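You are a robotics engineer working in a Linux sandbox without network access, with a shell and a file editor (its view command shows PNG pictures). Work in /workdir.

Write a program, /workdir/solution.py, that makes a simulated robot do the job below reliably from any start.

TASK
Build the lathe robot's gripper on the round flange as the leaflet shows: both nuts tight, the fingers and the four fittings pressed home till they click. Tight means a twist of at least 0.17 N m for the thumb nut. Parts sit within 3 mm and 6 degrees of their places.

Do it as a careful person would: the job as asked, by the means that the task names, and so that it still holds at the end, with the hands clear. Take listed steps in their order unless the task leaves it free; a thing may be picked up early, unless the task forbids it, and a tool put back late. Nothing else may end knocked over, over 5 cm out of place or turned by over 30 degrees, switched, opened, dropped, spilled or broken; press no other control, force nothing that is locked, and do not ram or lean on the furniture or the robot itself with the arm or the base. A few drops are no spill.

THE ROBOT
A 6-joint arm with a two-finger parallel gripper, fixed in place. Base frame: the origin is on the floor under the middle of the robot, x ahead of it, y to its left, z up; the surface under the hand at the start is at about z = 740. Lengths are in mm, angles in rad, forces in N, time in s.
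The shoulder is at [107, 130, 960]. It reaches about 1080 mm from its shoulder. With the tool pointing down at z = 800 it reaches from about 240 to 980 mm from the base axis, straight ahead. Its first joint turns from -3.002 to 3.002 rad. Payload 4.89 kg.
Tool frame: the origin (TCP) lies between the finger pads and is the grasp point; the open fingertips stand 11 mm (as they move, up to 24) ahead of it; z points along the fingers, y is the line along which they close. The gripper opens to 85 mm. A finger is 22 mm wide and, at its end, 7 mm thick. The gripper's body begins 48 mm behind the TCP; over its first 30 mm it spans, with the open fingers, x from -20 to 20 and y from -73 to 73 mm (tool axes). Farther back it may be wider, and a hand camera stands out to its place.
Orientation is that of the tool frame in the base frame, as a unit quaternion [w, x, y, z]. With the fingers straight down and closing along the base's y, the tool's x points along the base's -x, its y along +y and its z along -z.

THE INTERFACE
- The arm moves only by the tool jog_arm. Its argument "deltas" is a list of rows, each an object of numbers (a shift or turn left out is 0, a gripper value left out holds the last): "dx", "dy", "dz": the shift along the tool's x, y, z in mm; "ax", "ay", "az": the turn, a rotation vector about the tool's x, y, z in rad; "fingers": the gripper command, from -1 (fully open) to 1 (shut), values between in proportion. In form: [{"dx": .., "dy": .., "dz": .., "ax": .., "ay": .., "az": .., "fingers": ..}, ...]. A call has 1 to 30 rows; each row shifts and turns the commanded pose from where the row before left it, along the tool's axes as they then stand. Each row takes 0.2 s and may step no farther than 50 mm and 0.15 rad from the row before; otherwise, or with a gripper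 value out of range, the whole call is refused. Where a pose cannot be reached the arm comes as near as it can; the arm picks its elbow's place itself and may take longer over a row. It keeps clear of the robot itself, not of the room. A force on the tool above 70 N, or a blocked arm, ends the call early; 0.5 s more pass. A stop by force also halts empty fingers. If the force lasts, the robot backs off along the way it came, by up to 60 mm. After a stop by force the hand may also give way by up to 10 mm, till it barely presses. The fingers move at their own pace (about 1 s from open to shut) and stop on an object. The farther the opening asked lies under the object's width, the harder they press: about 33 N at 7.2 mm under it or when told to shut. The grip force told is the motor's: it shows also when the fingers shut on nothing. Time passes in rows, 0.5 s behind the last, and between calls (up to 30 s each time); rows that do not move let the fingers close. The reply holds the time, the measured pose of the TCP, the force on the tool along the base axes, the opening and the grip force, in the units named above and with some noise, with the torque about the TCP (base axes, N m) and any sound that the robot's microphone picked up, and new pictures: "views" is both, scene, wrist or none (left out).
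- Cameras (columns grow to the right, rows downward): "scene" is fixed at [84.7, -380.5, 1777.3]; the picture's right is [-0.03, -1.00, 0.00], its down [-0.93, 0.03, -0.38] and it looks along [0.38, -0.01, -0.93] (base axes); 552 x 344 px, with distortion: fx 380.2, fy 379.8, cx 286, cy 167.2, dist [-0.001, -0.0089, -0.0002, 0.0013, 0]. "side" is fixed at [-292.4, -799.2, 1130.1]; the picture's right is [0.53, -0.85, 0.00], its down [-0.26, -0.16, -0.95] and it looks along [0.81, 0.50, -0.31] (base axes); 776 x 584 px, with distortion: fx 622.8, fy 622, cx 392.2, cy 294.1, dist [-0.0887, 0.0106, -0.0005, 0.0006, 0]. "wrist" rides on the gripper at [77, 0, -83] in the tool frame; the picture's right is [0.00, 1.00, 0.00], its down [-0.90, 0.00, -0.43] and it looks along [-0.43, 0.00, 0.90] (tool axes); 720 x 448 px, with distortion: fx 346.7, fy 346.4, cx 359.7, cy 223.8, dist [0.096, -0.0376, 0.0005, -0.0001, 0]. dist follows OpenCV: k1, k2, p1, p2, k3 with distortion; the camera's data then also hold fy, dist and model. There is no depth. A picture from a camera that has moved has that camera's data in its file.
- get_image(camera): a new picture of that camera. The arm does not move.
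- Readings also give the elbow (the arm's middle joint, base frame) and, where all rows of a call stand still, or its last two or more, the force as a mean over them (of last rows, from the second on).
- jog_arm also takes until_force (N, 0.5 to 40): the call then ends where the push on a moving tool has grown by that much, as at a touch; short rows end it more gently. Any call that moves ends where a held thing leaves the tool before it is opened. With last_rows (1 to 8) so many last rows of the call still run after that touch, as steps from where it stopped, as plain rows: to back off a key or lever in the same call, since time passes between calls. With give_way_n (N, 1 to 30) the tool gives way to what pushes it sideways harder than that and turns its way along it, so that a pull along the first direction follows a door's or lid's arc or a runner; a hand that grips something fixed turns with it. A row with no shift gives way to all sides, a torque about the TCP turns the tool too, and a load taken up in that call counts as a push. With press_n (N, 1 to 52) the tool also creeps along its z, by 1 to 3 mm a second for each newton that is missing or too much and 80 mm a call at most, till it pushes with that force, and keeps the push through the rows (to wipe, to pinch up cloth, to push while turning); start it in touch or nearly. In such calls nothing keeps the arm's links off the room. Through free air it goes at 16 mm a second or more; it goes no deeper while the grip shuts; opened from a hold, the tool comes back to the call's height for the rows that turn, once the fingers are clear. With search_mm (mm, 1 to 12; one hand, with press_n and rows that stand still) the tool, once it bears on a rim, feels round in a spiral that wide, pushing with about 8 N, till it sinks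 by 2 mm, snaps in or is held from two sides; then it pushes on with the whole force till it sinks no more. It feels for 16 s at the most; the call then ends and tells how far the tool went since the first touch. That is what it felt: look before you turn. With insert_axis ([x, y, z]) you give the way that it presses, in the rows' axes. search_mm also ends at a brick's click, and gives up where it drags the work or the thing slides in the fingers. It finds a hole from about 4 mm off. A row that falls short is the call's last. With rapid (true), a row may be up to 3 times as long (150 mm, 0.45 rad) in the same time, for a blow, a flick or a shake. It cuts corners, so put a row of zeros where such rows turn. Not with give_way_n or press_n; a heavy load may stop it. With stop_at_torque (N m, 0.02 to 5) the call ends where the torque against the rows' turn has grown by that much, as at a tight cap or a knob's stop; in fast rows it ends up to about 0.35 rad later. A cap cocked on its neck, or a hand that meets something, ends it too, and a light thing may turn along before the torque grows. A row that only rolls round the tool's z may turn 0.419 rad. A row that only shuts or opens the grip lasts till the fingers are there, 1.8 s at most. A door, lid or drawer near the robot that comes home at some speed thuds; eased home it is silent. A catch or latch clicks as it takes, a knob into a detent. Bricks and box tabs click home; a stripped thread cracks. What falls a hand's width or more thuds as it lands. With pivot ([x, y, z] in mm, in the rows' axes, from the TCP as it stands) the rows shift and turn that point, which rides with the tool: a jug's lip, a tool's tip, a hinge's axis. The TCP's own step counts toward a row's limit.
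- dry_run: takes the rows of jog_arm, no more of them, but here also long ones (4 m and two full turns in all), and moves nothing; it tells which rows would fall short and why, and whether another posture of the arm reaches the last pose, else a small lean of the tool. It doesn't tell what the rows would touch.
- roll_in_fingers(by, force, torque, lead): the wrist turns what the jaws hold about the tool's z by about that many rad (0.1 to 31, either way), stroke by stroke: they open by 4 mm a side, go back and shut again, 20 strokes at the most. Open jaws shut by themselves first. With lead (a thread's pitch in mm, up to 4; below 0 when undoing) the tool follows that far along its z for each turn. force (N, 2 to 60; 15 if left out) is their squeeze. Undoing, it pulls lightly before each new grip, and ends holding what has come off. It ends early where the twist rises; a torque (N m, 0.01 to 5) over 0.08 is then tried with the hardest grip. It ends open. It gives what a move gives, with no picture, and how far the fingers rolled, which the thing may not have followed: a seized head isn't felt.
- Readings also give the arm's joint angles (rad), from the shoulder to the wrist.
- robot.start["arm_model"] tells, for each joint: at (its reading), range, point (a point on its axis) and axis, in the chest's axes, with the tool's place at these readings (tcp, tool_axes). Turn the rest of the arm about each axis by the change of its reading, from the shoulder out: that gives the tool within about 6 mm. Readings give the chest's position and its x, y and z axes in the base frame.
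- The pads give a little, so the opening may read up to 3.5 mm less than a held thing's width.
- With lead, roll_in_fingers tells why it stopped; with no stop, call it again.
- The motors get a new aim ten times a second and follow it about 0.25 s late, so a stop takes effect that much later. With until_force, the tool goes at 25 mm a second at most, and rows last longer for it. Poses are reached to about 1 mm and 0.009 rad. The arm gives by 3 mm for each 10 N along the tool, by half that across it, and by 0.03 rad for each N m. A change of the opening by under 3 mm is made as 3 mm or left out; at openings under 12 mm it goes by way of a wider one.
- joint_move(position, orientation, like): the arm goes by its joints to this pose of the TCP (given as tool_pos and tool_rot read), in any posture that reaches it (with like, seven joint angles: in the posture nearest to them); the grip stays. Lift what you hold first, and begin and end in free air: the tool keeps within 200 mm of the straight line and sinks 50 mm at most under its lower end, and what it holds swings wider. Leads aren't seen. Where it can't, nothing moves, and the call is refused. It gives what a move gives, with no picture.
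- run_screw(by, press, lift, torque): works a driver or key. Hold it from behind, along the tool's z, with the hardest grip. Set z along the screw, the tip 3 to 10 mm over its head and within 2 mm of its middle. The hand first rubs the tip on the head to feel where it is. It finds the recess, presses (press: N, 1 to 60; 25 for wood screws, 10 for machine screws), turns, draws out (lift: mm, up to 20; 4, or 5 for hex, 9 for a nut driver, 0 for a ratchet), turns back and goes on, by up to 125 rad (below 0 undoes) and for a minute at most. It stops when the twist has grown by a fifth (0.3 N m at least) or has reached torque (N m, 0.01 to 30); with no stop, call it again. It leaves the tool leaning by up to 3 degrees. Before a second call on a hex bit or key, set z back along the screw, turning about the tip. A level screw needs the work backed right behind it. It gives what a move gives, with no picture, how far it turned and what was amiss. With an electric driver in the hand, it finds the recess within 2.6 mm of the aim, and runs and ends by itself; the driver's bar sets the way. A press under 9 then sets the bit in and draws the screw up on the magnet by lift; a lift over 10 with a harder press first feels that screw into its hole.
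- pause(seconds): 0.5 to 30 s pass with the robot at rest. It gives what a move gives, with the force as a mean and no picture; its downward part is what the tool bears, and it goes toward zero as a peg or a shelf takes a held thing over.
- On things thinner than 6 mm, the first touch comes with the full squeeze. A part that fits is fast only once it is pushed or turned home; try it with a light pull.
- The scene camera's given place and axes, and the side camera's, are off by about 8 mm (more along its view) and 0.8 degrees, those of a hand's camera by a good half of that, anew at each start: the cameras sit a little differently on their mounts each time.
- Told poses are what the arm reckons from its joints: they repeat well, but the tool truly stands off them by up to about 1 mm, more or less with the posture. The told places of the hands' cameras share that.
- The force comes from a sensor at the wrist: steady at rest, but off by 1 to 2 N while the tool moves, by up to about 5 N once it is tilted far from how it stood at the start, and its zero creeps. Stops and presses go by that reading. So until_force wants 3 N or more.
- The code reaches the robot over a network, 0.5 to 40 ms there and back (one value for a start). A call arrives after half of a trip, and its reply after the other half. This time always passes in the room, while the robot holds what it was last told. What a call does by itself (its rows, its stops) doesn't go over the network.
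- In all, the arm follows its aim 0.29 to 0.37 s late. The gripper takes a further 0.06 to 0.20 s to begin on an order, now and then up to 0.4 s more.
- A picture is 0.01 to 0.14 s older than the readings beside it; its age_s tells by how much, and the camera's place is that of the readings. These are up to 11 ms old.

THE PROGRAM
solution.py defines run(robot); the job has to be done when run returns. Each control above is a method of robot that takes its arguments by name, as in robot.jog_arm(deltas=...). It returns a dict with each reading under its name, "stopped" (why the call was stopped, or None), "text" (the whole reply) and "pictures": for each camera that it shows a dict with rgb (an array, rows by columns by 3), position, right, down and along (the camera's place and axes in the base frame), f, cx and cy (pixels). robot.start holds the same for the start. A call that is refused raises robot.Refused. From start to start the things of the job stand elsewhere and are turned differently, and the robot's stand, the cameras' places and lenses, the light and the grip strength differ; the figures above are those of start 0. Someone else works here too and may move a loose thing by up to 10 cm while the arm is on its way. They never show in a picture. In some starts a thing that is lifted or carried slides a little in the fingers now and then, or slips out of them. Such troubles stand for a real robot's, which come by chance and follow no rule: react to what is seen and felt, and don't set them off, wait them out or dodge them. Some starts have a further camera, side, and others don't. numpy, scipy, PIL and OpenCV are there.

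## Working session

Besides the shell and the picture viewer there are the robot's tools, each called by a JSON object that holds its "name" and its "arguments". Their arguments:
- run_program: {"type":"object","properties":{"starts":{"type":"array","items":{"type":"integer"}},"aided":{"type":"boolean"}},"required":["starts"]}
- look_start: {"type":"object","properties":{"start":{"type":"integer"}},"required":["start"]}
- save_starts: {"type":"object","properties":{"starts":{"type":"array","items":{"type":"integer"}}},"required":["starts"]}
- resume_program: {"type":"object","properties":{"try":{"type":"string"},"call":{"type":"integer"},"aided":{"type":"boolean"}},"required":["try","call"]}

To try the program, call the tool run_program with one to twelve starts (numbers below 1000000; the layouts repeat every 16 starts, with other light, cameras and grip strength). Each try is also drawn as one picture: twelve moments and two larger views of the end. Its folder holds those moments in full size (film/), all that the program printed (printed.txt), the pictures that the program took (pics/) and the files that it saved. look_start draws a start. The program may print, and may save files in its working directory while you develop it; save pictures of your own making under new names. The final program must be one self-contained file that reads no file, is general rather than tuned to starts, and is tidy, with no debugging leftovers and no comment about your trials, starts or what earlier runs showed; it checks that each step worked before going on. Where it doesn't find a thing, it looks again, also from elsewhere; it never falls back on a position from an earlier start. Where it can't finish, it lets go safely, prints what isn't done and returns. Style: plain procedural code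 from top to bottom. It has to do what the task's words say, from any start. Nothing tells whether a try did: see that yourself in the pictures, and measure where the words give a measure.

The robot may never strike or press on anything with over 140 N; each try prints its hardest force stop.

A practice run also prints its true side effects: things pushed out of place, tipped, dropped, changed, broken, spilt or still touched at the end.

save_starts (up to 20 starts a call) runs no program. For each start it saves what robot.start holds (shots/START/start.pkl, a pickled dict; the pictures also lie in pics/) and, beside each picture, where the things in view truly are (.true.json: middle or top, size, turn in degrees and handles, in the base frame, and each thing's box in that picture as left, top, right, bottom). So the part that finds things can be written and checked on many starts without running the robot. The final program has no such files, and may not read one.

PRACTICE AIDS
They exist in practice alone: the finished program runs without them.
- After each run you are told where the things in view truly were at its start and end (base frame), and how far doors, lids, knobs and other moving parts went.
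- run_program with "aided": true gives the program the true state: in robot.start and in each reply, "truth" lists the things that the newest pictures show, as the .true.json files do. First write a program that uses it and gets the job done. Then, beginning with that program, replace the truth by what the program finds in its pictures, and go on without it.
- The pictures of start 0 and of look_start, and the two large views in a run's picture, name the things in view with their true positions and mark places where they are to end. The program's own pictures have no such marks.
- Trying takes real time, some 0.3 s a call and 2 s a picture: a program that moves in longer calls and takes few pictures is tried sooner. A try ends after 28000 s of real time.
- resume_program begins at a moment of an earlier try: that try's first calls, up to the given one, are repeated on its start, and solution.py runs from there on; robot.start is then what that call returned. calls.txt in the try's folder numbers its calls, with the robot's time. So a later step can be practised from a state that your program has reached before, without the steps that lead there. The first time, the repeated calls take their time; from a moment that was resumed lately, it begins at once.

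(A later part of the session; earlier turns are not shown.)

{"name": "run_program", "arguments": {"starts": [18,20,21,22,23,31,19,26]}}

```text
start 18: the program ran to its end; ended at 1078 s after 561 calls; force stops 0; side effects: none; picture: runs/013_start18/film.png
truly, at the start (base frame, mm): coil spring middle [960.0, -294.0, 747.0], turned -51.0 degrees; cylinder housing middle [596.0, -162.0, 755.0], turned 61.0 degrees; piston middle [821.0, -172.0, 758.0], turned 171.0 degrees; jaw guide middle [446.0, -312.0, 752.0], turned -153.0 degrees; brass wedge middle [779.0, -342.0, 748.0], turned 22.0 degrees; cover plate middle [681.0, -294.0, 744.0], turned -129.0 degrees; sliding jaw middle [334.0, -620.0, 761.0], turned 138.0 degrees; grip pad middle [610.0, -752.0, 756.0], turned 5.0 degrees; sliding jaw middle [476.0, -533.0, 761.0], turned -176.0 degrees; grip pad middle [243.0, -572.0, 756.0], turned 78.0 degrees; gripper finger middle [648.0, -505.0, 764.0], turned -7.0 degrees; thumb nut middle [543.0, -529.0, 756.0], turned 168.0 degrees; gripper finger middle [414.0, -433.0, 764.0], turned 131.0 degrees; thumb nut middle [263.0, -699.0, 756.0], turned 30.0 degrees; red air valve middle [542.0, -262.0, 760.0], turned 92.0 degrees; brass nozzle middle [465.0, -631.0, 784.0], turned -135.0 degrees
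truly, at the end (base frame, mm): coil spring middle [558.0, -418.0, 783.0], turned -97.0 degrees; cylinder housing middle [559.0, -417.0, 791.0], turned 45.0 degrees; piston middle [559.0, -417.0, 808.0], turned 142.0 degrees; jaw guide middle [559.0, -417.0, 818.0], turned 45.0 degrees; brass wedge middle [559.0, -417.0, 820.0], turned -135.0 degrees; cover plate middle [558.0, -417.0, 834.0], turned -135.0 degrees; sliding jaw middle [574.0, -401.0, 833.0], turned 45.0 degrees; grip pad middle [571.0, -404.0, 874.0], turned 45.0 degrees; sliding jaw middle [543.0, -432.0, 833.0], turned -135.0 degrees; grip pad middle [546.0, -429.0, 874.0], turned -135.0 degrees; gripper finger middle [542.0, -433.0, 862.0], turned -135.0 degrees; thumb nut middle [522.0, -454.0, 854.0], turned 79.0 degrees; gripper finger middle [575.0, -400.0, 862.0], turned 45.0 degrees; thumb nut middle [595.0, -380.0, 854.0], turned -31.0 degrees; red air valve middle [499.0, -403.0, 783.0], turned 76.0 degrees; brass nozzle middle [618.0, -431.0, 802.0], turned -105.0 degrees
The gripper is built.

start 20: the program ran to its end; ended at 528 s after 331 calls; force stops 0; side effects: none; picture: runs/013_start20/film.png
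truly, at the start (base frame, mm): coil spring middle [710.0, -285.0, 747.0], turned -114.0 degrees; cylinder housing middle [967.0, -156.0, 755.0], turned -159.0 degrees; piston middle [829.0, -160.0, 758.0], turned 154.0 degrees; jaw guide middle [840.0, -347.0, 752.0], turned -81.0 degrees; brass wedge middle [894.0, -98.0, 748.0], turned 92.0 degrees; cover plate middle [586.0, -341.0, 744.0], turned 8.0 degrees; sliding jaw middle [533.0, -801.0, 761.0], turned 52.0 degrees; grip pad middle [467.0, -734.0, 756.0], turned -151.0 degrees; sliding jaw middle [364.0, -581.0, 761.0], turned 138.0 degrees; grip pad middle [691.0, -626.0, 756.0], turned -157.0 degrees; gripper finger middle [730.0, -187.0, 764.0], turned -149.0 degrees; thumb nut middle [402.0, -618.0, 756.0], turned 150.0 degrees; gripper finger middle [479.0, -548.0, 764.0], turned 171.0 degrees; thumb nut middle [478.0, -427.0, 756.0], turned -68.0 degrees; red air valve middle [649.0, -800.0, 760.0], turned 60.0 degrees; brass nozzle middle [606.0, -631.0, 784.0], turned -135.0 degrees
truly, at the end (base frame, mm): coil spring middle [701.0, -418.0, 783.0], turned -73.0 degrees; cylinder housing middle [842.0, 7.0, 755.0], turned 171.0 degrees; piston middle [829.0, -160.0, 758.0], turned 154.0 degrees; jaw guide middle [840.0, -347.0, 752.0], turned -81.0 degrees; brass wedge middle [894.0, -98.0, 748.0], turned 92.0 degrees; cover plate middle [586.0, -341.0, 744.0], turned 8.0 degrees; sliding jaw middle [533.0, -801.0, 761.0], turned 52.0 degrees; grip pad middle [467.0, -734.0, 756.0], turned -151.0 degrees; sliding jaw middle [364.0, -581.0, 761.0], turned 138.0 degrees; grip pad middle [691.0, -626.0, 756.0], turned -157.0 degrees; gripper finger middle [730.0, -187.0, 764.0], turned -149.0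 degrees; thumb nut middle [402.0, -618.0, 756.0], turned 150.0 degrees; gripper finger middle [479.0, -548.0, 764.0], turned 171.0 degrees; thumb nut middle [478.0, -427.0, 756.0], turned -68.0 degrees; red air valve middle [641.0, -403.0, 783.0], turned 76.0 degrees; brass nozzle middle [759.0, -431.0, 802.0], turned -121.0 degrees
Not done: the housing was not found. Still to fit: housing, piston, jaw guide, wedge, jaw, jaw, cover, nut, nut, finger, finger, pad, pad.

start 21: the program ran to its end; ended at 1073 s after 533 calls; force stops 0; side effects: none; picture: runs/013_start21/film.png
truly, at the start (base frame, mm): coil spring middle [776.0, -173.0, 747.0], turned -41.0 degrees; cylinder housing middle [497.0, -182.0, 755.0], turned -178.0 degrees; piston middle [813.0, -109.0, 758.0], turned 99.0 degrees; jaw guide middle [606.0, 9.0, 752.0], turned -49.0 degrees; brass wedge middle [683.0, -117.0, 748.0], turned 63.0 degrees; cover plate middle [645.0, -289.0, 744.0], turned 86.0 degrees; sliding jaw middle [273.0, -370.0, 761.0], turned -150.0 degrees; grip pad middle [386.0, -351.0, 756.0], turned 118.0 degrees; sliding jaw middle [151.0, -587.0, 761.0], turned -70.0 degrees; grip pad middle [345.0, -408.0, 756.0], turned 80.0 degrees; gripper finger middle [566.0, -434.0, 764.0], turned 47.0 degrees; thumb nut middle [405.0, -478.0, 756.0], turned 56.0 degrees; gripper finger middle [295.0, -427.0, 764.0], turned 64.0 degrees; thumb nut middle [238.0, -573.0, 756.0], turned -82.0 degrees; red air valve middle [612.0, -401.0, 760.0], turned 95.0 degrees; brass nozzle middle [394.0, -560.0, 784.0], turned -135.0 degrees
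truly, at the end (base frame, mm): coil spring middle [487.0, -346.0, 783.0], turned -89.0 degrees; cylinder housing middle [488.0, -347.0, 791.0], turned 45.0 degrees; piston middle [488.0, -346.0, 808.0], turned 54.0 degrees; jaw guide middle [488.0, -346.0, 818.0], turned -135.0 degrees; brass wedge middle [488.0, -346.0, 820.0], turned -135.0 degrees; cover plate middle [487.0, -346.0, 834.0], turned 45.0 degrees; sliding jaw middle [474.0, -361.0, 833.0], turned -135.0 degrees; grip pad middle [499.0, -334.0, 874.0], turned 45.0 degrees; sliding jaw middle [502.0, -332.0, 833.0], turned 45.0 degrees; grip pad middle [476.0, -358.0, 874.0], turned -135.0 degrees; gripper finger middle [504.0, -330.0, 862.0], turned 45.0 degrees; thumb nut middle [451.0, -383.0, 854.0], turned -35.0 degrees; gripper finger middle [472.0, -362.0, 862.0], turned -135.0 degrees; thumb nut middle [525.0, -310.0, 854.0], turned -140.0 degrees; red air valve middle [429.0, -332.0, 783.0], turned 83.0 degrees; brass nozzle middle [547.0, -361.0, 802.0], turned -104.0 degrees
The gripper is built.

start 22: the program ran to its end; ended at 1086 s after 536 calls; force stops 0; side effects: none; picture: runs/013_start22/film.png
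truly, at the start (base frame, mm): coil spring middle [705.0, -401.0, 747.0], turned 67.0 degrees; cylinder housing middle [734.0, -260.0, 755.0], turned 9.0 degrees; piston middle [1025.0, -277.0, 758.0], turned -56.0 degrees; jaw guide middle [945.0, -111.0, 752.0], turned 130.0 degrees; brass wedge middle [846.0, -111.0, 748.0], turned 26.0 degrees; cover plate middle [868.0, -386.0, 744.0], turned 170.0 degrees; sliding jaw middle [535.0, -722.0, 761.0], turned 13.0 degrees; grip pad middle [471.0, -615.0, 756.0], turned -65.0 degrees; sliding jaw middle [607.0, -609.0, 761.0], turned -108.0 degrees; grip pad middle [564.0, -561.0, 756.0], turned -74.0 degrees; gripper finger middle [452.0, -331.0, 764.0], turned -29.0 degrees; thumb nut middle [585.0, -656.0, 756.0], turned -78.0 degrees; gripper finger middle [754.0, -487.0, 764.0], turned -40.0 degrees; thumb nut middle [444.0, -491.0, 756.0], turned -141.0 degrees; red air valve middle [642.0, -320.0, 760.0], turned -177.0 degrees; brass nozzle middle [500.0, -666.0, 784.0], turned -135.0 degrees
truly, at the end (base frame, mm): coil spring middle [594.0, -452.0, 783.0], turned 127.0 degrees; cylinder housing middle [594.0, -452.0, 791.0], turned -135.0 degrees; piston middle [594.0, -452.0, 808.0], turned -73.0 degrees; jaw guide middle [594.0, -453.0, 818.0], turned 45.0 degrees; brass wedge middle [594.0, -452.0, 820.0], turned -135.0 degrees; cover plate middle [594.0, -453.0, 834.0], turned 45.0 degrees; sliding jaw middle [609.0, -437.0, 833.0], turned 45.0 degrees; grip pad middle [583.0, -464.0, 874.0], turned -137.0 degrees; sliding jaw middle [580.0, -467.0, 833.0], turned -135.0 degrees; grip pad middle [606.0, -440.0, 874.0], turned 45.0 degrees; gripper finger middle [610.0, -436.0, 862.0], turned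 45.0 degrees; thumb nut middle [631.0, -416.0, 854.0], turned -166.0 degrees; gripper finger middle [579.0, -468.0, 862.0], turned -135.0 degrees; thumb nut middle [557.0, -489.0, 854.0], turned 131.0 degrees; red air valve middle [535.0, -438.0, 783.0], turned 168.0 degrees; brass nozzle middle [653.0, -467.0, 802.0], turned -121.0 degrees
The gripper is built.

start 23: the program ran to its end; ended at 153 s after 93 calls; force stops 2, the hardest at 83 N; side effects: none; picture: runs/013_start23/film.png
truly, at the start (base frame, mm): coil spring middle [706.0, -270.0, 747.0], turned 41.0 degrees; cylinder housing middle [1023.0, -275.0, 755.0], turned 87.0 degrees; piston middle [668.0, -210.0, 758.0], turned 132.0 degrees; jaw guide middle [812.0, 62.0, 752.0], turned 94.0 degrees; brass wedge middle [909.0, -82.0, 748.0], turned 87.0 degrees; cover plate middle [726.0, -83.0, 744.0], turned 17.0 degrees; sliding jaw middle [479.0, -375.0, 761.0], turned -73.0 degrees; grip pad middle [625.0, -501.0, 756.0], turned 99.0 degrees; sliding jaw middle [438.0, -328.0, 761.0], turned -119.0 degrees; grip pad middle [372.0, -358.0, 756.0], turned -107.0 degrees; gripper finger middle [494.0, -148.0, 764.0], turned -126.0 degrees; thumb nut middle [540.0, -647.0, 756.0], turned -167.0 degrees; gripper finger middle [313.0, -626.0, 764.0], turned 101.0 degrees; thumb nut middle [309.0, -370.0, 756.0], turned 30.0 degrees; red air valve middle [593.0, -465.0, 760.0], turned 98.0 degrees; brass nozzle middle [500.0, -525.0, 784.0], turned -135.0 degrees
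truly, at the end (base frame, mm): coil spring middle [706.0, -270.0, 747.0], turned 41.0 degrees; cylinder housing middle [1023.0, -275.0, 755.0], turned 87.0 degrees; piston middle [668.0, -210.0, 758.0], turned 132.0 degrees; jaw guide middle [812.0, 62.0, 752.0], turned 94.0 degrees; brass wedge middle [909.0, -82.0, 748.0], turned 87.0 degrees; cover plate middle [726.0, -83.0, 744.0], turned 17.0 degrees; sliding jaw middle [479.0, -375.0, 761.0], turned -73.0 degrees; grip pad middle [625.0, -501.0, 756.0], turned 99.0 degrees; sliding jaw middle [438.0, -328.0, 761.0], turned -119.0 degrees; grip pad middle [372.0, -358.0, 756.0], turned -107.0 degrees; gripper finger middle [494.0, -148.0, 764.0], turned -126.0 degrees; thumb nut middle [540.0, -647.0, 756.0], turned -167.0 degrees; gripper finger middle [313.0, -626.0, 764.0], turned 101.0 degrees; thumb nut middle [309.0, -370.0, 756.0], turned 30.0 degrees; red air valve middle [593.0, -465.0, 760.0], turned 98.0 degrees; brass nozzle middle [500.0, -525.0, 784.0], turned -139.0 degrees
Not done: the arm was stopped on its way. Still to fit: brass nozzle, red valve, blue valve, spring, housing, piston, jaw guide, wedge, jaw, jaw, cover, nut, nut, finger, finger, pad, pad.

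start 31: the program ran to its end; ended at 1085 s after 554 calls; force stops 0; side effects: none; picture: runs/013_start31/film.png
truly, at the start (base frame, mm): coil spring middle [950.0, -253.0, 747.0], turned 57.0 degrees; cylinder housing middle [532.0, -270.0, 755.0], turned -38.0 degrees; piston middle [692.0, -107.0, 758.0], turned 162.0 degrees; jaw guide middle [667.0, -235.0, 752.0], turned -109.0 degrees; brass wedge middle [803.0, -360.0, 748.0], turned 15.0 degrees; cover plate middle [718.0, -440.0, 744.0], turned 49.0 degrees; sliding jaw middle [485.0, -347.0, 761.0], turned -7.0 degrees; grip pad middle [587.0, -600.0, 756.0], turned -135.0 degrees; sliding jaw middle [520.0, -816.0, 761.0], turned 109.0 degrees; grip pad middle [258.0, -580.0, 756.0], turned -110.0 degrees; gripper finger middle [432.0, -549.0, 764.0], turned 28.0 degrees; thumb nut middle [493.0, -585.0, 756.0], turned 86.0 degrees; gripper finger middle [484.0, -437.0, 764.0], turned -39.0 degrees; thumb nut middle [610.0, -552.0, 756.0], turned -7.0 degrees; red air valve middle [302.0, -489.0, 760.0], turned 148.0 degrees; brass nozzle middle [500.0, -666.0, 784.0], turned -135.0 degrees
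truly, at the end (base frame, mm): coil spring middle [593.0, -452.0, 783.0], turned 10.0 degrees; cylinder housing middle [594.0, -453.0, 791.0], turned -135.0 degrees; piston middle [594.0, -453.0, 808.0], turned 131.0 degrees; jaw guide middle [594.0, -452.0, 818.0], turned -135.0 degrees; brass wedge middle [594.0, -452.0, 820.0], turned -135.0 degrees; cover plate middle [594.0, -453.0, 834.0], turned -135.0 degrees; sliding jaw middle [578.0, -467.0, 833.0], turned -135.0 degrees; grip pad middle [580.0, -464.0, 874.0], turned -135.0 degrees; sliding jaw middle [609.0, -437.0, 833.0], turned 45.0 degrees; grip pad middle [606.0, -440.0, 874.0], turned 45.0 degrees; gripper finger middle [610.0, -436.0, 862.0], turned 45.0 degrees; thumb nut middle [631.0, -416.0, 854.0], turned -3.0 degrees; gripper finger middle [577.0, -469.0, 862.0], turned -135.0 degrees; thumb nut middle [557.0, -489.0, 854.0], turned 98.0 degrees; red air valve middle [535.0, -438.0, 783.0], turned 160.0 degrees; brass nozzle middle [653.0, -467.0, 802.0], turned -121.0 degrees
The gripper is built.

start 19: the program ran to its end; ended at 1082 s after 533 calls; force stops 0; side effects: none; picture: runs/013_start19/film.png
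truly, at the start (base frame, mm): coil spring middle [547.0, -152.0, 747.0], turned 147.0 degrees; cylinder housing middle [755.0, 29.0, 755.0], turned 85.0 degrees; piston middle [483.0, -197.0, 758.0], turned 81.0 degrees; jaw guide middle [688.0, -185.0, 752.0], turned -33.0 degrees; brass wedge middle [822.0, -134.0, 748.0], turned 78.0 degrees; cover plate middle [911.0, -237.0, 744.0], turned 126.0 degrees; sliding jaw middle [566.0, -450.0, 761.0], turned -124.0 degrees; grip pad middle [238.0, -601.0, 756.0], turned -44.0 degrees; sliding jaw middle [169.0, -531.0, 761.0], turned -41.0 degrees; grip pad middle [289.0, -382.0, 756.0], turned 99.0 degrees; gripper finger middle [343.0, -253.0, 764.0], turned 107.0 degrees; thumb nut middle [418.0, -379.0, 756.0], turned 173.0 degrees; gripper finger middle [468.0, -630.0, 764.0], turned -116.0 degrees; thumb nut middle [464.0, -423.0, 756.0], turned -41.0 degrees; red air valve middle [746.0, -388.0, 760.0], turned -104.0 degrees; brass nozzle middle [465.0, -560.0, 784.0], turned -135.0 degrees
truly, at the end (base frame, mm): coil spring middle [559.0, -347.0, 783.0], turned 175.0 degrees; cylinder housing middle [558.0, -346.0, 791.0], turned 45.0 degrees; piston middle [558.0, -346.0, 808.0], turned 81.0 degrees; jaw guide middle [558.0, -347.0, 818.0], turned -135.0 degrees; brass wedge middle [559.0, -346.0, 820.0], turned 45.0 degrees; cover plate middle [559.0, -346.0, 834.0], turned 45.0 degrees; sliding jaw middle [543.0, -362.0, 833.0], turned -135.0 degrees; grip pad middle [571.0, -334.0, 874.0], turned 45.0 degrees; sliding jaw middle [573.0, -331.0, 833.0], turned 45.0 degrees; grip pad middle [546.0, -359.0, 874.0], turned -135.0 degrees; gripper finger middle [542.0, -363.0, 862.0], turned -135.0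 degrees; thumb nut middle [596.0, -309.0, 854.0], turned -125.0 degrees; gripper finger middle [575.0, -330.0, 862.0], turned 45.0 degrees; thumb nut middle [522.0, -383.0, 854.0], turned -84.0 degrees; red air valve middle [499.0, -332.0, 783.0], turned -103.0 degrees; brass nozzle middle [618.0, -360.0, 802.0], turned -120.0 degrees
The gripper is built.

start 26: the program ran to its end; ended at 1090 s after 525 calls; force stops 0; side effects: none; picture: runs/013_start26/film.png
truly, at the start (base frame, mm): coil spring middle [686.0, 14.0, 747.0], turned -11.0 degrees; cylinder housing middle [618.0, -120.0, 755.0], turned 54.0 degrees; piston middle [789.0, 62.0, 758.0], turned 93.0 degrees; jaw guide middle [735.0, -198.0, 752.0], turned -151.0 degrees; brass wedge middle [893.0, -174.0, 748.0], turned 115.0 degrees; cover plate middle [824.0, -271.0, 744.0], turned -124.0 degrees; sliding jaw middle [536.0, -592.0, 761.0], turned 157.0 degrees; grip pad middle [435.0, -248.0, 756.0], turned 111.0 degrees; sliding jaw middle [761.0, -354.0, 761.0], turned -160.0 degrees; grip pad middle [607.0, -446.0, 756.0], turned -72.0 degrees; gripper finger middle [683.0, -434.0, 764.0], turned 5.0 degrees; thumb nut middle [274.0, -445.0, 756.0], turned -48.0 degrees; gripper finger middle [421.0, -634.0, 764.0], turned 126.0 degrees; thumb nut middle [558.0, -422.0, 756.0], turned 50.0 degrees; red air valve middle [476.0, -416.0, 760.0], turned -35.0 degrees; brass nozzle middle [500.0, -525.0, 784.0], turned -135.0 degrees
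truly, at the end (base frame, mm): coil spring middle [594.0, -311.0, 783.0], turned 4.0 degrees; cylinder housing middle [594.0, -312.0, 791.0], turned 45.0 degrees; piston middle [594.0, -311.0, 808.0], turned 49.0 degrees; jaw guide middle [594.0, -312.0, 818.0], turned -135.0 degrees; brass wedge middle [594.0, -312.0, 820.0], turned -135.0 degrees; cover plate middle [594.0, -312.0, 834.0], turned -135.0 degrees; sliding jaw middle [609.0, -298.0, 833.0], turned 45.0 degrees; grip pad middle [606.0, -301.0, 874.0], turned 47.0 degrees; sliding jaw middle [579.0, -326.0, 833.0], turned -136.0 degrees; grip pad middle [582.0, -324.0, 874.0], turned -135.0 degrees; gripper finger middle [578.0, -328.0, 862.0], turned -135.0 degrees; thumb nut middle [631.0, -274.0, 854.0], turned 27.0 degrees; gripper finger middle [610.0, -296.0, 862.0], turned 45.0 degrees; thumb nut middle [557.0, -348.0, 854.0], turned 169.0 degrees; red air valve middle [535.0, -297.0, 783.0], turned -20.0 degrees; brass nozzle middle [653.0, -325.0, 802.0], turned -120.0 degrees
The gripper is built.
```

```bash
cd /workdir; ls; ls runs | tail -12; wc -l src/*.py
```

```text
dev
pics
runs
shots
solution.py
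src
start0
012_start0
012_start10
012_start3
012_start5
013_start18
013_start19
013_start20
013_start21
013_start22
013_start23
013_start26
013_start31
  167 src/a_geometry.py
  106 src/b_parts.py
  208 src/c_vision.py
  206 src/d_scene.py
  206 src/e_arm.py
  112 src/f_find.py
  276 src/g_pick.py
  209 src/h_build.py
 1490 total
```

```bash
cd /workdir; cat src/a_geometry.py src/b_parts.py
```

```text
"""Build the air gripper on the round flange, in the leaflet's order.

Lengths are in mm, angles in rad. Poses are 4 x 4 matrices in the base frame. A part's own frame lies in the middle of
its foot, with z up and x pointing outward along the line of the studs. The flange's frame lies in the middle of its top.
"""
import cv2
import numpy as np
from numpy.linalg import inv, norm
from scipy.optimize import least_squares
from scipy.spatial import ConvexHull, KDTree
from scipy.spatial.transform import Rotation

UP = np.array([0.0, 0.0, 1.0])
S = {}  # what is known during the job: readings, calibration, where things are


class Trouble(Exception):
    """A step did not work."""


class Slipped(Exception):
    """The held part has left the fingers."""


# ---------------------------------------------------------------- geometry

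def turn(vector):
    return Rotation.from_rotvec(vector).as_matrix()


def turn_of(rotation):
    return Rotation.from_matrix(rotation).as_rotvec()


def frame(position, rotation=np.eye(3)):
    T = np.eye(4)
    T[:3, :3], T[:3, 3] = rotation, position
    return T


def upright(x, y, z, yaw=0.0):
    return frame([x, y, z], turn([0, 0, yaw]))


def raised(T, height):
    return frame(UP * height) @ T


def backed(T, distance):
    return T @ frame([0, 0, -distance])


def nudge(step):
    """A small change of pose: three shifts, and three turns given as arcs at a radius of 50 mm."""
    return frame(step[:3], turn(np.asarray(step[3:]) / 50))


def apply(T, points):
    return np.asarray(points, float) @ T[:3, :3].T + T[:3, 3]


def yaw_of(T):
    return np.arctan2(T[1, 0], T[0, 0])


def wrap(angle):
    return (angle + np.pi) % (2 * np.pi) - np.pi


def pointing_down(heading):
    """The tool's axes with the fingers down and the hand camera looking toward the heading."""
    c, s = np.cos(heading), np.sin(heading)
    return np.array([[-c, -s, 0], [-s, c, 0], [0, 0, -1.0]])


def swing(a, b):
    """The shortest turn, as a rotation vector, from one direction to another."""
    axis = np.cross(a, b) + [0, 1e-9, 0]
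    return axis * np.arctan2(norm(axis), a @ b) / max(norm(axis), 1e-12)


# ---------------------------------------------------------------- shapes

def circle(d, z, x=0.0, y=0.0, n=24):
    a = (np.arange(n) + 0.5) * 2 * np.pi / n
    r = d / 2 * (1 + np.pi ** 2 / (3 * n * n))
    return np.c_[x + r * np.cos(a), y + r * np.sin(a), np.full(n, float(z))]


def oblong(x0, x1, width, z):
    return np.array([[x0, -width / 2, z], [x1, -width / 2, z], [x1, width / 2, z], [x0, width / 2, z]], float)


def rounded(length, width, r, z):
    corners = []
    for k, (sx, sy) in enumerate(((1, 1), (-1, 1), (-1, -1), (1, -1))):
        a = np.linspace(0, np.pi / 2, 5) + k * np.pi / 2
        corners.append(np.c_[sx * (length / 2 - r) + r * np.cos(a), sy * (width / 2 - r) + r * np.sin(a), np.full(5, z)])
    return np.vstack(corners)


def rod(d, z0, z1, x=0.0, top=None, n=24):
    return circle(d, z0, x, n=n), circle(top or d, z1, x, n=n)


def block(x0, x1, width, z0, z1):
    return oblong(x0, x1, width, z0), oblong(x0, x1, width, z1)


def prism(outline, z0, z1):
    return tuple(np.c_[np.array(outline, float), np.full(len(outline), z)] for z in (z0, z1))


def shape(solids, marks=(), step=1.2):
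    """A thing made of convex solids (each a lower and an upper outline) and of outlines marked on its top faces.

    Each row of its edges holds a point, the edge's direction, the normals of the two faces that meet there,
    whether the edge is sharp, and the length that the point stands for.
    """
    lines, hulls = [], []
    for low, high in solids:
        side = np.cross(np.roll(low, -1, 0) - low, high - low)
        side /= norm(side, axis=1)[:, None]
        hulls.append((np.vstack([side, UP, -UP]), np.r_[(side * low).sum(1), high[0, 2], -low[0, 2]]))
        for i in range(len(low)):
            lines += [(high[i - 1], high[i], side[i - 1], UP, True), (low[i - 1], low[i], side[i - 1], -UP, True),
                      (low[i], high[i], side[i - 1], side[i], side[i - 1] @ side[i] < 0.8)]
    for ring in marks:
        lines += [(ring[i - 1], ring[i], UP, UP, True) for i in range(len(ring))]
    edges = []
    for a, b, first, second, sharp in lines:
        length = norm(b - a)
        n = int(length / step + 0.4) or 1
        points = a + np.outer((np.arange(n) + 0.5) / n, b - a)
        edges.append(np.c_[points, np.tile(np.r_[(b - a) / length, first, second, sharp, length / n], (n, 1))])
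    edges = np.vstack(edges)
    cloud = np.vstack([edges[:, :3]] + [skin(low, high, 2.5 * step) for low, high in solids])
    top, cloud = cloud[:, 2].max(), cloud[np.unique(np.round(cloud / (2.5 * step)), axis=0, return_index=True)[1]]
    return dict(edges=edges[~seams(edges, hulls)], hulls=hulls, solids=solids, cloud=cloud, top=top)


def seams(edges, hulls):
    """Which edge points are no edge to the eye, because another solid carries one of their faces on."""
    def inside(points):
        return np.any([(points @ normals.T < offsets).all(1) for normals, offsets in hulls], 0)
    flat = np.zeros(len(edges), bool)
    for face, other in ((edges[:, 6:9], edges[:, 9:12]), (edges[:, 9:12], edges[:, 6:9])):
        onward = other - face * (face * other).sum(1)[:, None]
        beyond = edges[:, :3] + 0.4 * onward / (norm(onward, axis=1)[:, None] + 1e-9)
        flat |= inside(beyond - 0.02 * face) & ~inside(beyond + 0.02 * face) & (norm(onward, axis=1) > 0.1)
    return flat


def skin(low, high, step):
    """Points all over the faces of a solid."""
    def between(a, b):
        return np.linspace(a, b, int(norm(b - a, axis=-1).max() / step) + 2).reshape(-1, 3)
    low, high = np.split(np.linspace([low, high], np.roll([low, high], 1, 1), int(norm(low[1] - low[0]) / step) + 3)
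                         .swapaxes(0, 1).reshape(-1, 3), 2)
    return np.vstack([between(low, high), between(low, low.mean(0)), between(high, high.mean(0))])


def plate(height, marks):
    outline = rounded(126, 56, 8, 0)[:, :2]
    return shape([prism(outline, 0, height - 0.45)], marks + [circle(7, height - 0.4, x) for x in (-52, 52)], step=2)




# ---------------------------------------------------------------- the parts, the fixtures and the hand

def pad_shape():
    lips = [prism([(-4.6, 0), (-4.6, 13), (-9.3, 13)], 0, 31.3), prism([(-4.6, 0), (-9.3, -13), (-4.6, -13)], 0, 31.3)]
    return shape([block(-4.6, 9, 26, 0, 31.3)] + lips, [circle(6.8, 31.3, 1.9)])


def valve_shape():
    return shape([rod(7.6, 0, 12), rod(13.6, 12, 22), rod(16, 22, 38.8)])


PORTS = {'orange fitting': (32, 52), 'brass nozzle': (-32, 52), 'red valve': (32, -52), 'blue valve': (-32, -52)}
RACK_HOLES = (-67.5, -22.5, 22.5, 67.5)
SHAPES = {
    'orange fitting': shape([rod(7.6, 0, 12), rod(14, 12, 49.2), rod(13.8, 49.2, 56.5)]),
    'brass nozzle': shape([rod(7.6, 0, 12), rod(16, 12, 27.5), rod(12, 27.5, 59), rod(12, 59, 77, top=4)]),
    'red valve': valve_shape(),
    'blue valve': valve_shape(),
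    'spring': shape([rod(21.1, 0, 12.7)], [circle(16.7, 12.7)]),
    'housing': plate(30, [circle(36.6, 29.6)]),
    'piston': shape([rod(35.6, 0, 9.5), rod(10, 9.5, 35)]),
    'jaw guide': plate(24, [oblong(-33.8, 33.8, 25, 23.6)]),
    'wedge': shape([(oblong(-12, 12, 24, 0), oblong(-8.5, 8.5, 24, 15.7))], [circle(11, 15.7)]),
    'jaw': shape([(oblong(-7.7, 12.3, 24, 0), oblong(-12, 12.3, 24, 17)), block(-4.6, 9.3, 16, 17, 41.5)]),
    'cover': plate(8, [oblong(13.3, 34.7, 17.7, 7.6), oblong(-34.7, -13.3, 17.7, 7.6)]),
    'nut': shape([rod(13.6, 0, 19.5), rod(22, 19.5, 32.1)], [circle(6.6, 33)]),
    'finger': shape([block(-12, 12, 28, 0, 20), block(4.2, 12, 28, 20, 47.6), rod(5.8, 20, 41.2, -3.7)]),
    'pad': pad_shape(),
    'flange': shape([block(-94, 94, 100, -36, -28), rod(156, -15, 0, n=48), rod(14, 0, 6), rod(6, 0, 76, -52), rod(6, 0, 76, 52)],
                    [circle(24, 0, x, y, n=32) for x, y in PORTS.values()], step=1.6),
    'rack': shape([block(-98, 98, 16, 0, 3), block(-84.5, 84.5, 30, 0, 17.2)], [circle(9, 17.2, x) for x in RACK_HOLES], step=2),
    'leaflet': shape([(oblong(-216, 216, 260, 0) + [0, 130, 0], oblong(-216, 216, 6, 255) + [0, 155, 0])], step=4),
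}

# Each part's number, colour, and in how many turns it looks the same (0: it is round).
PARTS = {
    'housing': (1, 'grey', 2), 'jaw guide': (1, 'blue', 2), 'cover': (1, 'grey', 2),
    'orange fitting': (1, 'orange', 0), 'brass nozzle': (1, 'brass', 0), 'red valve': (1, 'red', 0), 'blue valve': (1, 'blue', 0),
    'spring': (1, 'grey', 0), 'piston': (1, 'grey', 0), 'wedge': (1, 'brass', 2), 'jaw': (2, 'grey', 1),
    'nut': (2, 'brass', 0), 'finger': (2, 'grey', 1), 'pad': (2, 'green', 1),
}
PLATES = ('housing', 'jaw guide', 'cover')
EITHER_WAY_UP = ('spring', 'housing', 'cover', 'pad')
COLOURS = {'table': (-0.33, 0.03), 'grey': (0, 0), 'brass': (0.28, -1.1), 'green': (-0.93, -0.77), 'blue': (-0.6, 0.66),
           'red': (1.17, 0.03), 'wood': (0.28, -0.42), 'orange': (0.6, -0.87)}

FLANGE_HEIGHT = 36.0
RINGS = shape([], [circle(24, 0, x, y, n=32) for x, y in PORTS.values()])


def resting_faces(kind):
    """The planes on which a part can come to rest, as rows of outward normal and offset; its foot comes first."""
    solids = [np.vstack(solid) for solid in SHAPES[kind]['solids']]
    centre = np.average([s.mean(0) for s in solids], 0, [ConvexHull(s).volume for s in solids])
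    planes = ConvexHull(np.vstack(solids)).equations
    planes = planes[np.unique(planes.round(2) + 0.0, axis=0, return_index=True)[1]]
    heights = -planes[:, :3] @ centre - planes[:, 3]
    under = centre + planes[:, :3] * heights[:, None]
    steady = ((under @ planes[:, :3].T + planes[:, 3]).max(1) < 0.15) & (heights < 2 * heights.min() + 5)
    planes = planes[steady | (planes[:, 2] < -0.999)]
    return planes[planes[:, 2].argsort()]


def resting(kind, plane, rotation=np.eye(3)):
    """The part tipped from a rotation onto one of its faces, with its middle over the origin."""
    rotation = turn(swing(rotation @ plane[:3], -UP)) @ rotation
    return frame([*-rotation[:2, 2] * SHAPES[kind]['top'] / 2, -plane[3]], rotation)


def fallen_rests(kind):
    """The ways of lying on the table that look different from each other and from standing."""
    rests, looks = [], []
    for plane in resting_faces(kind):
        x, y, z = plane[:3]
        look = [(0, 0), (x, y), (abs(x), abs(y))][PARTS[kind][2]] + (z,)
        if kind in EITHER_WAY_UP:
            look = look[0], abs(look[1]), abs(z)
        if all(norm(np.subtract(look, other)) > 0.08 for other in looks):
            looks.append(look)
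            rests.append(resting(kind, plane))
    return rests[1:]


FALLEN = {kind: fallen_rests(kind) for kind in PARTS}


def fingertip(width):
    return np.interp(width, [0, 12, 21, 30, 42, 55, 68, 85], [24.1, 24.0, 23.6, 23.2, 21.7, 19.5, 16.5, 10.6])


def finger_boxes(width):
    """One finger at this opening as boxes in the tool's frame: half its width in x, then its spans in y and z."""
    y, z = width / 2, fingertip(width)
    return [(11, y, y + 7.5, z - 38, z), (8, y, y + 13, z - 38, z - 5), (20, y, y + 15, -70, z - 38),
            (14, y, y + 32, -70, z - 44), (14, y, y / 2 + 51, -70, z - 58)]


def hand_boxes(width):
    """The hand at this opening, with its camera and plug, as boxes in the tool's frame: their middles and half sizes."""
    spans = [(-x, x, *sorted((side * y0, side * y1)), z0, z1) for x, y0, y1, z0, z1 in finger_boxes(width) for side in (-1, 1)]
    spans += [(-20, 20, -66 - width / 12, 66 + width / 12, -110, -48), (-38, 38, -40, 40, -150, -68),
              (0, 105, -17, 17, -135, -73), (-64, 0, -20, 20, -130, -78)]
    spans = np.array(spans, float)
    return (spans[:, 1::2] + spans[:, ::2]) / 2, (spans[:, 1::2] - spans[:, ::2]) / 2
```

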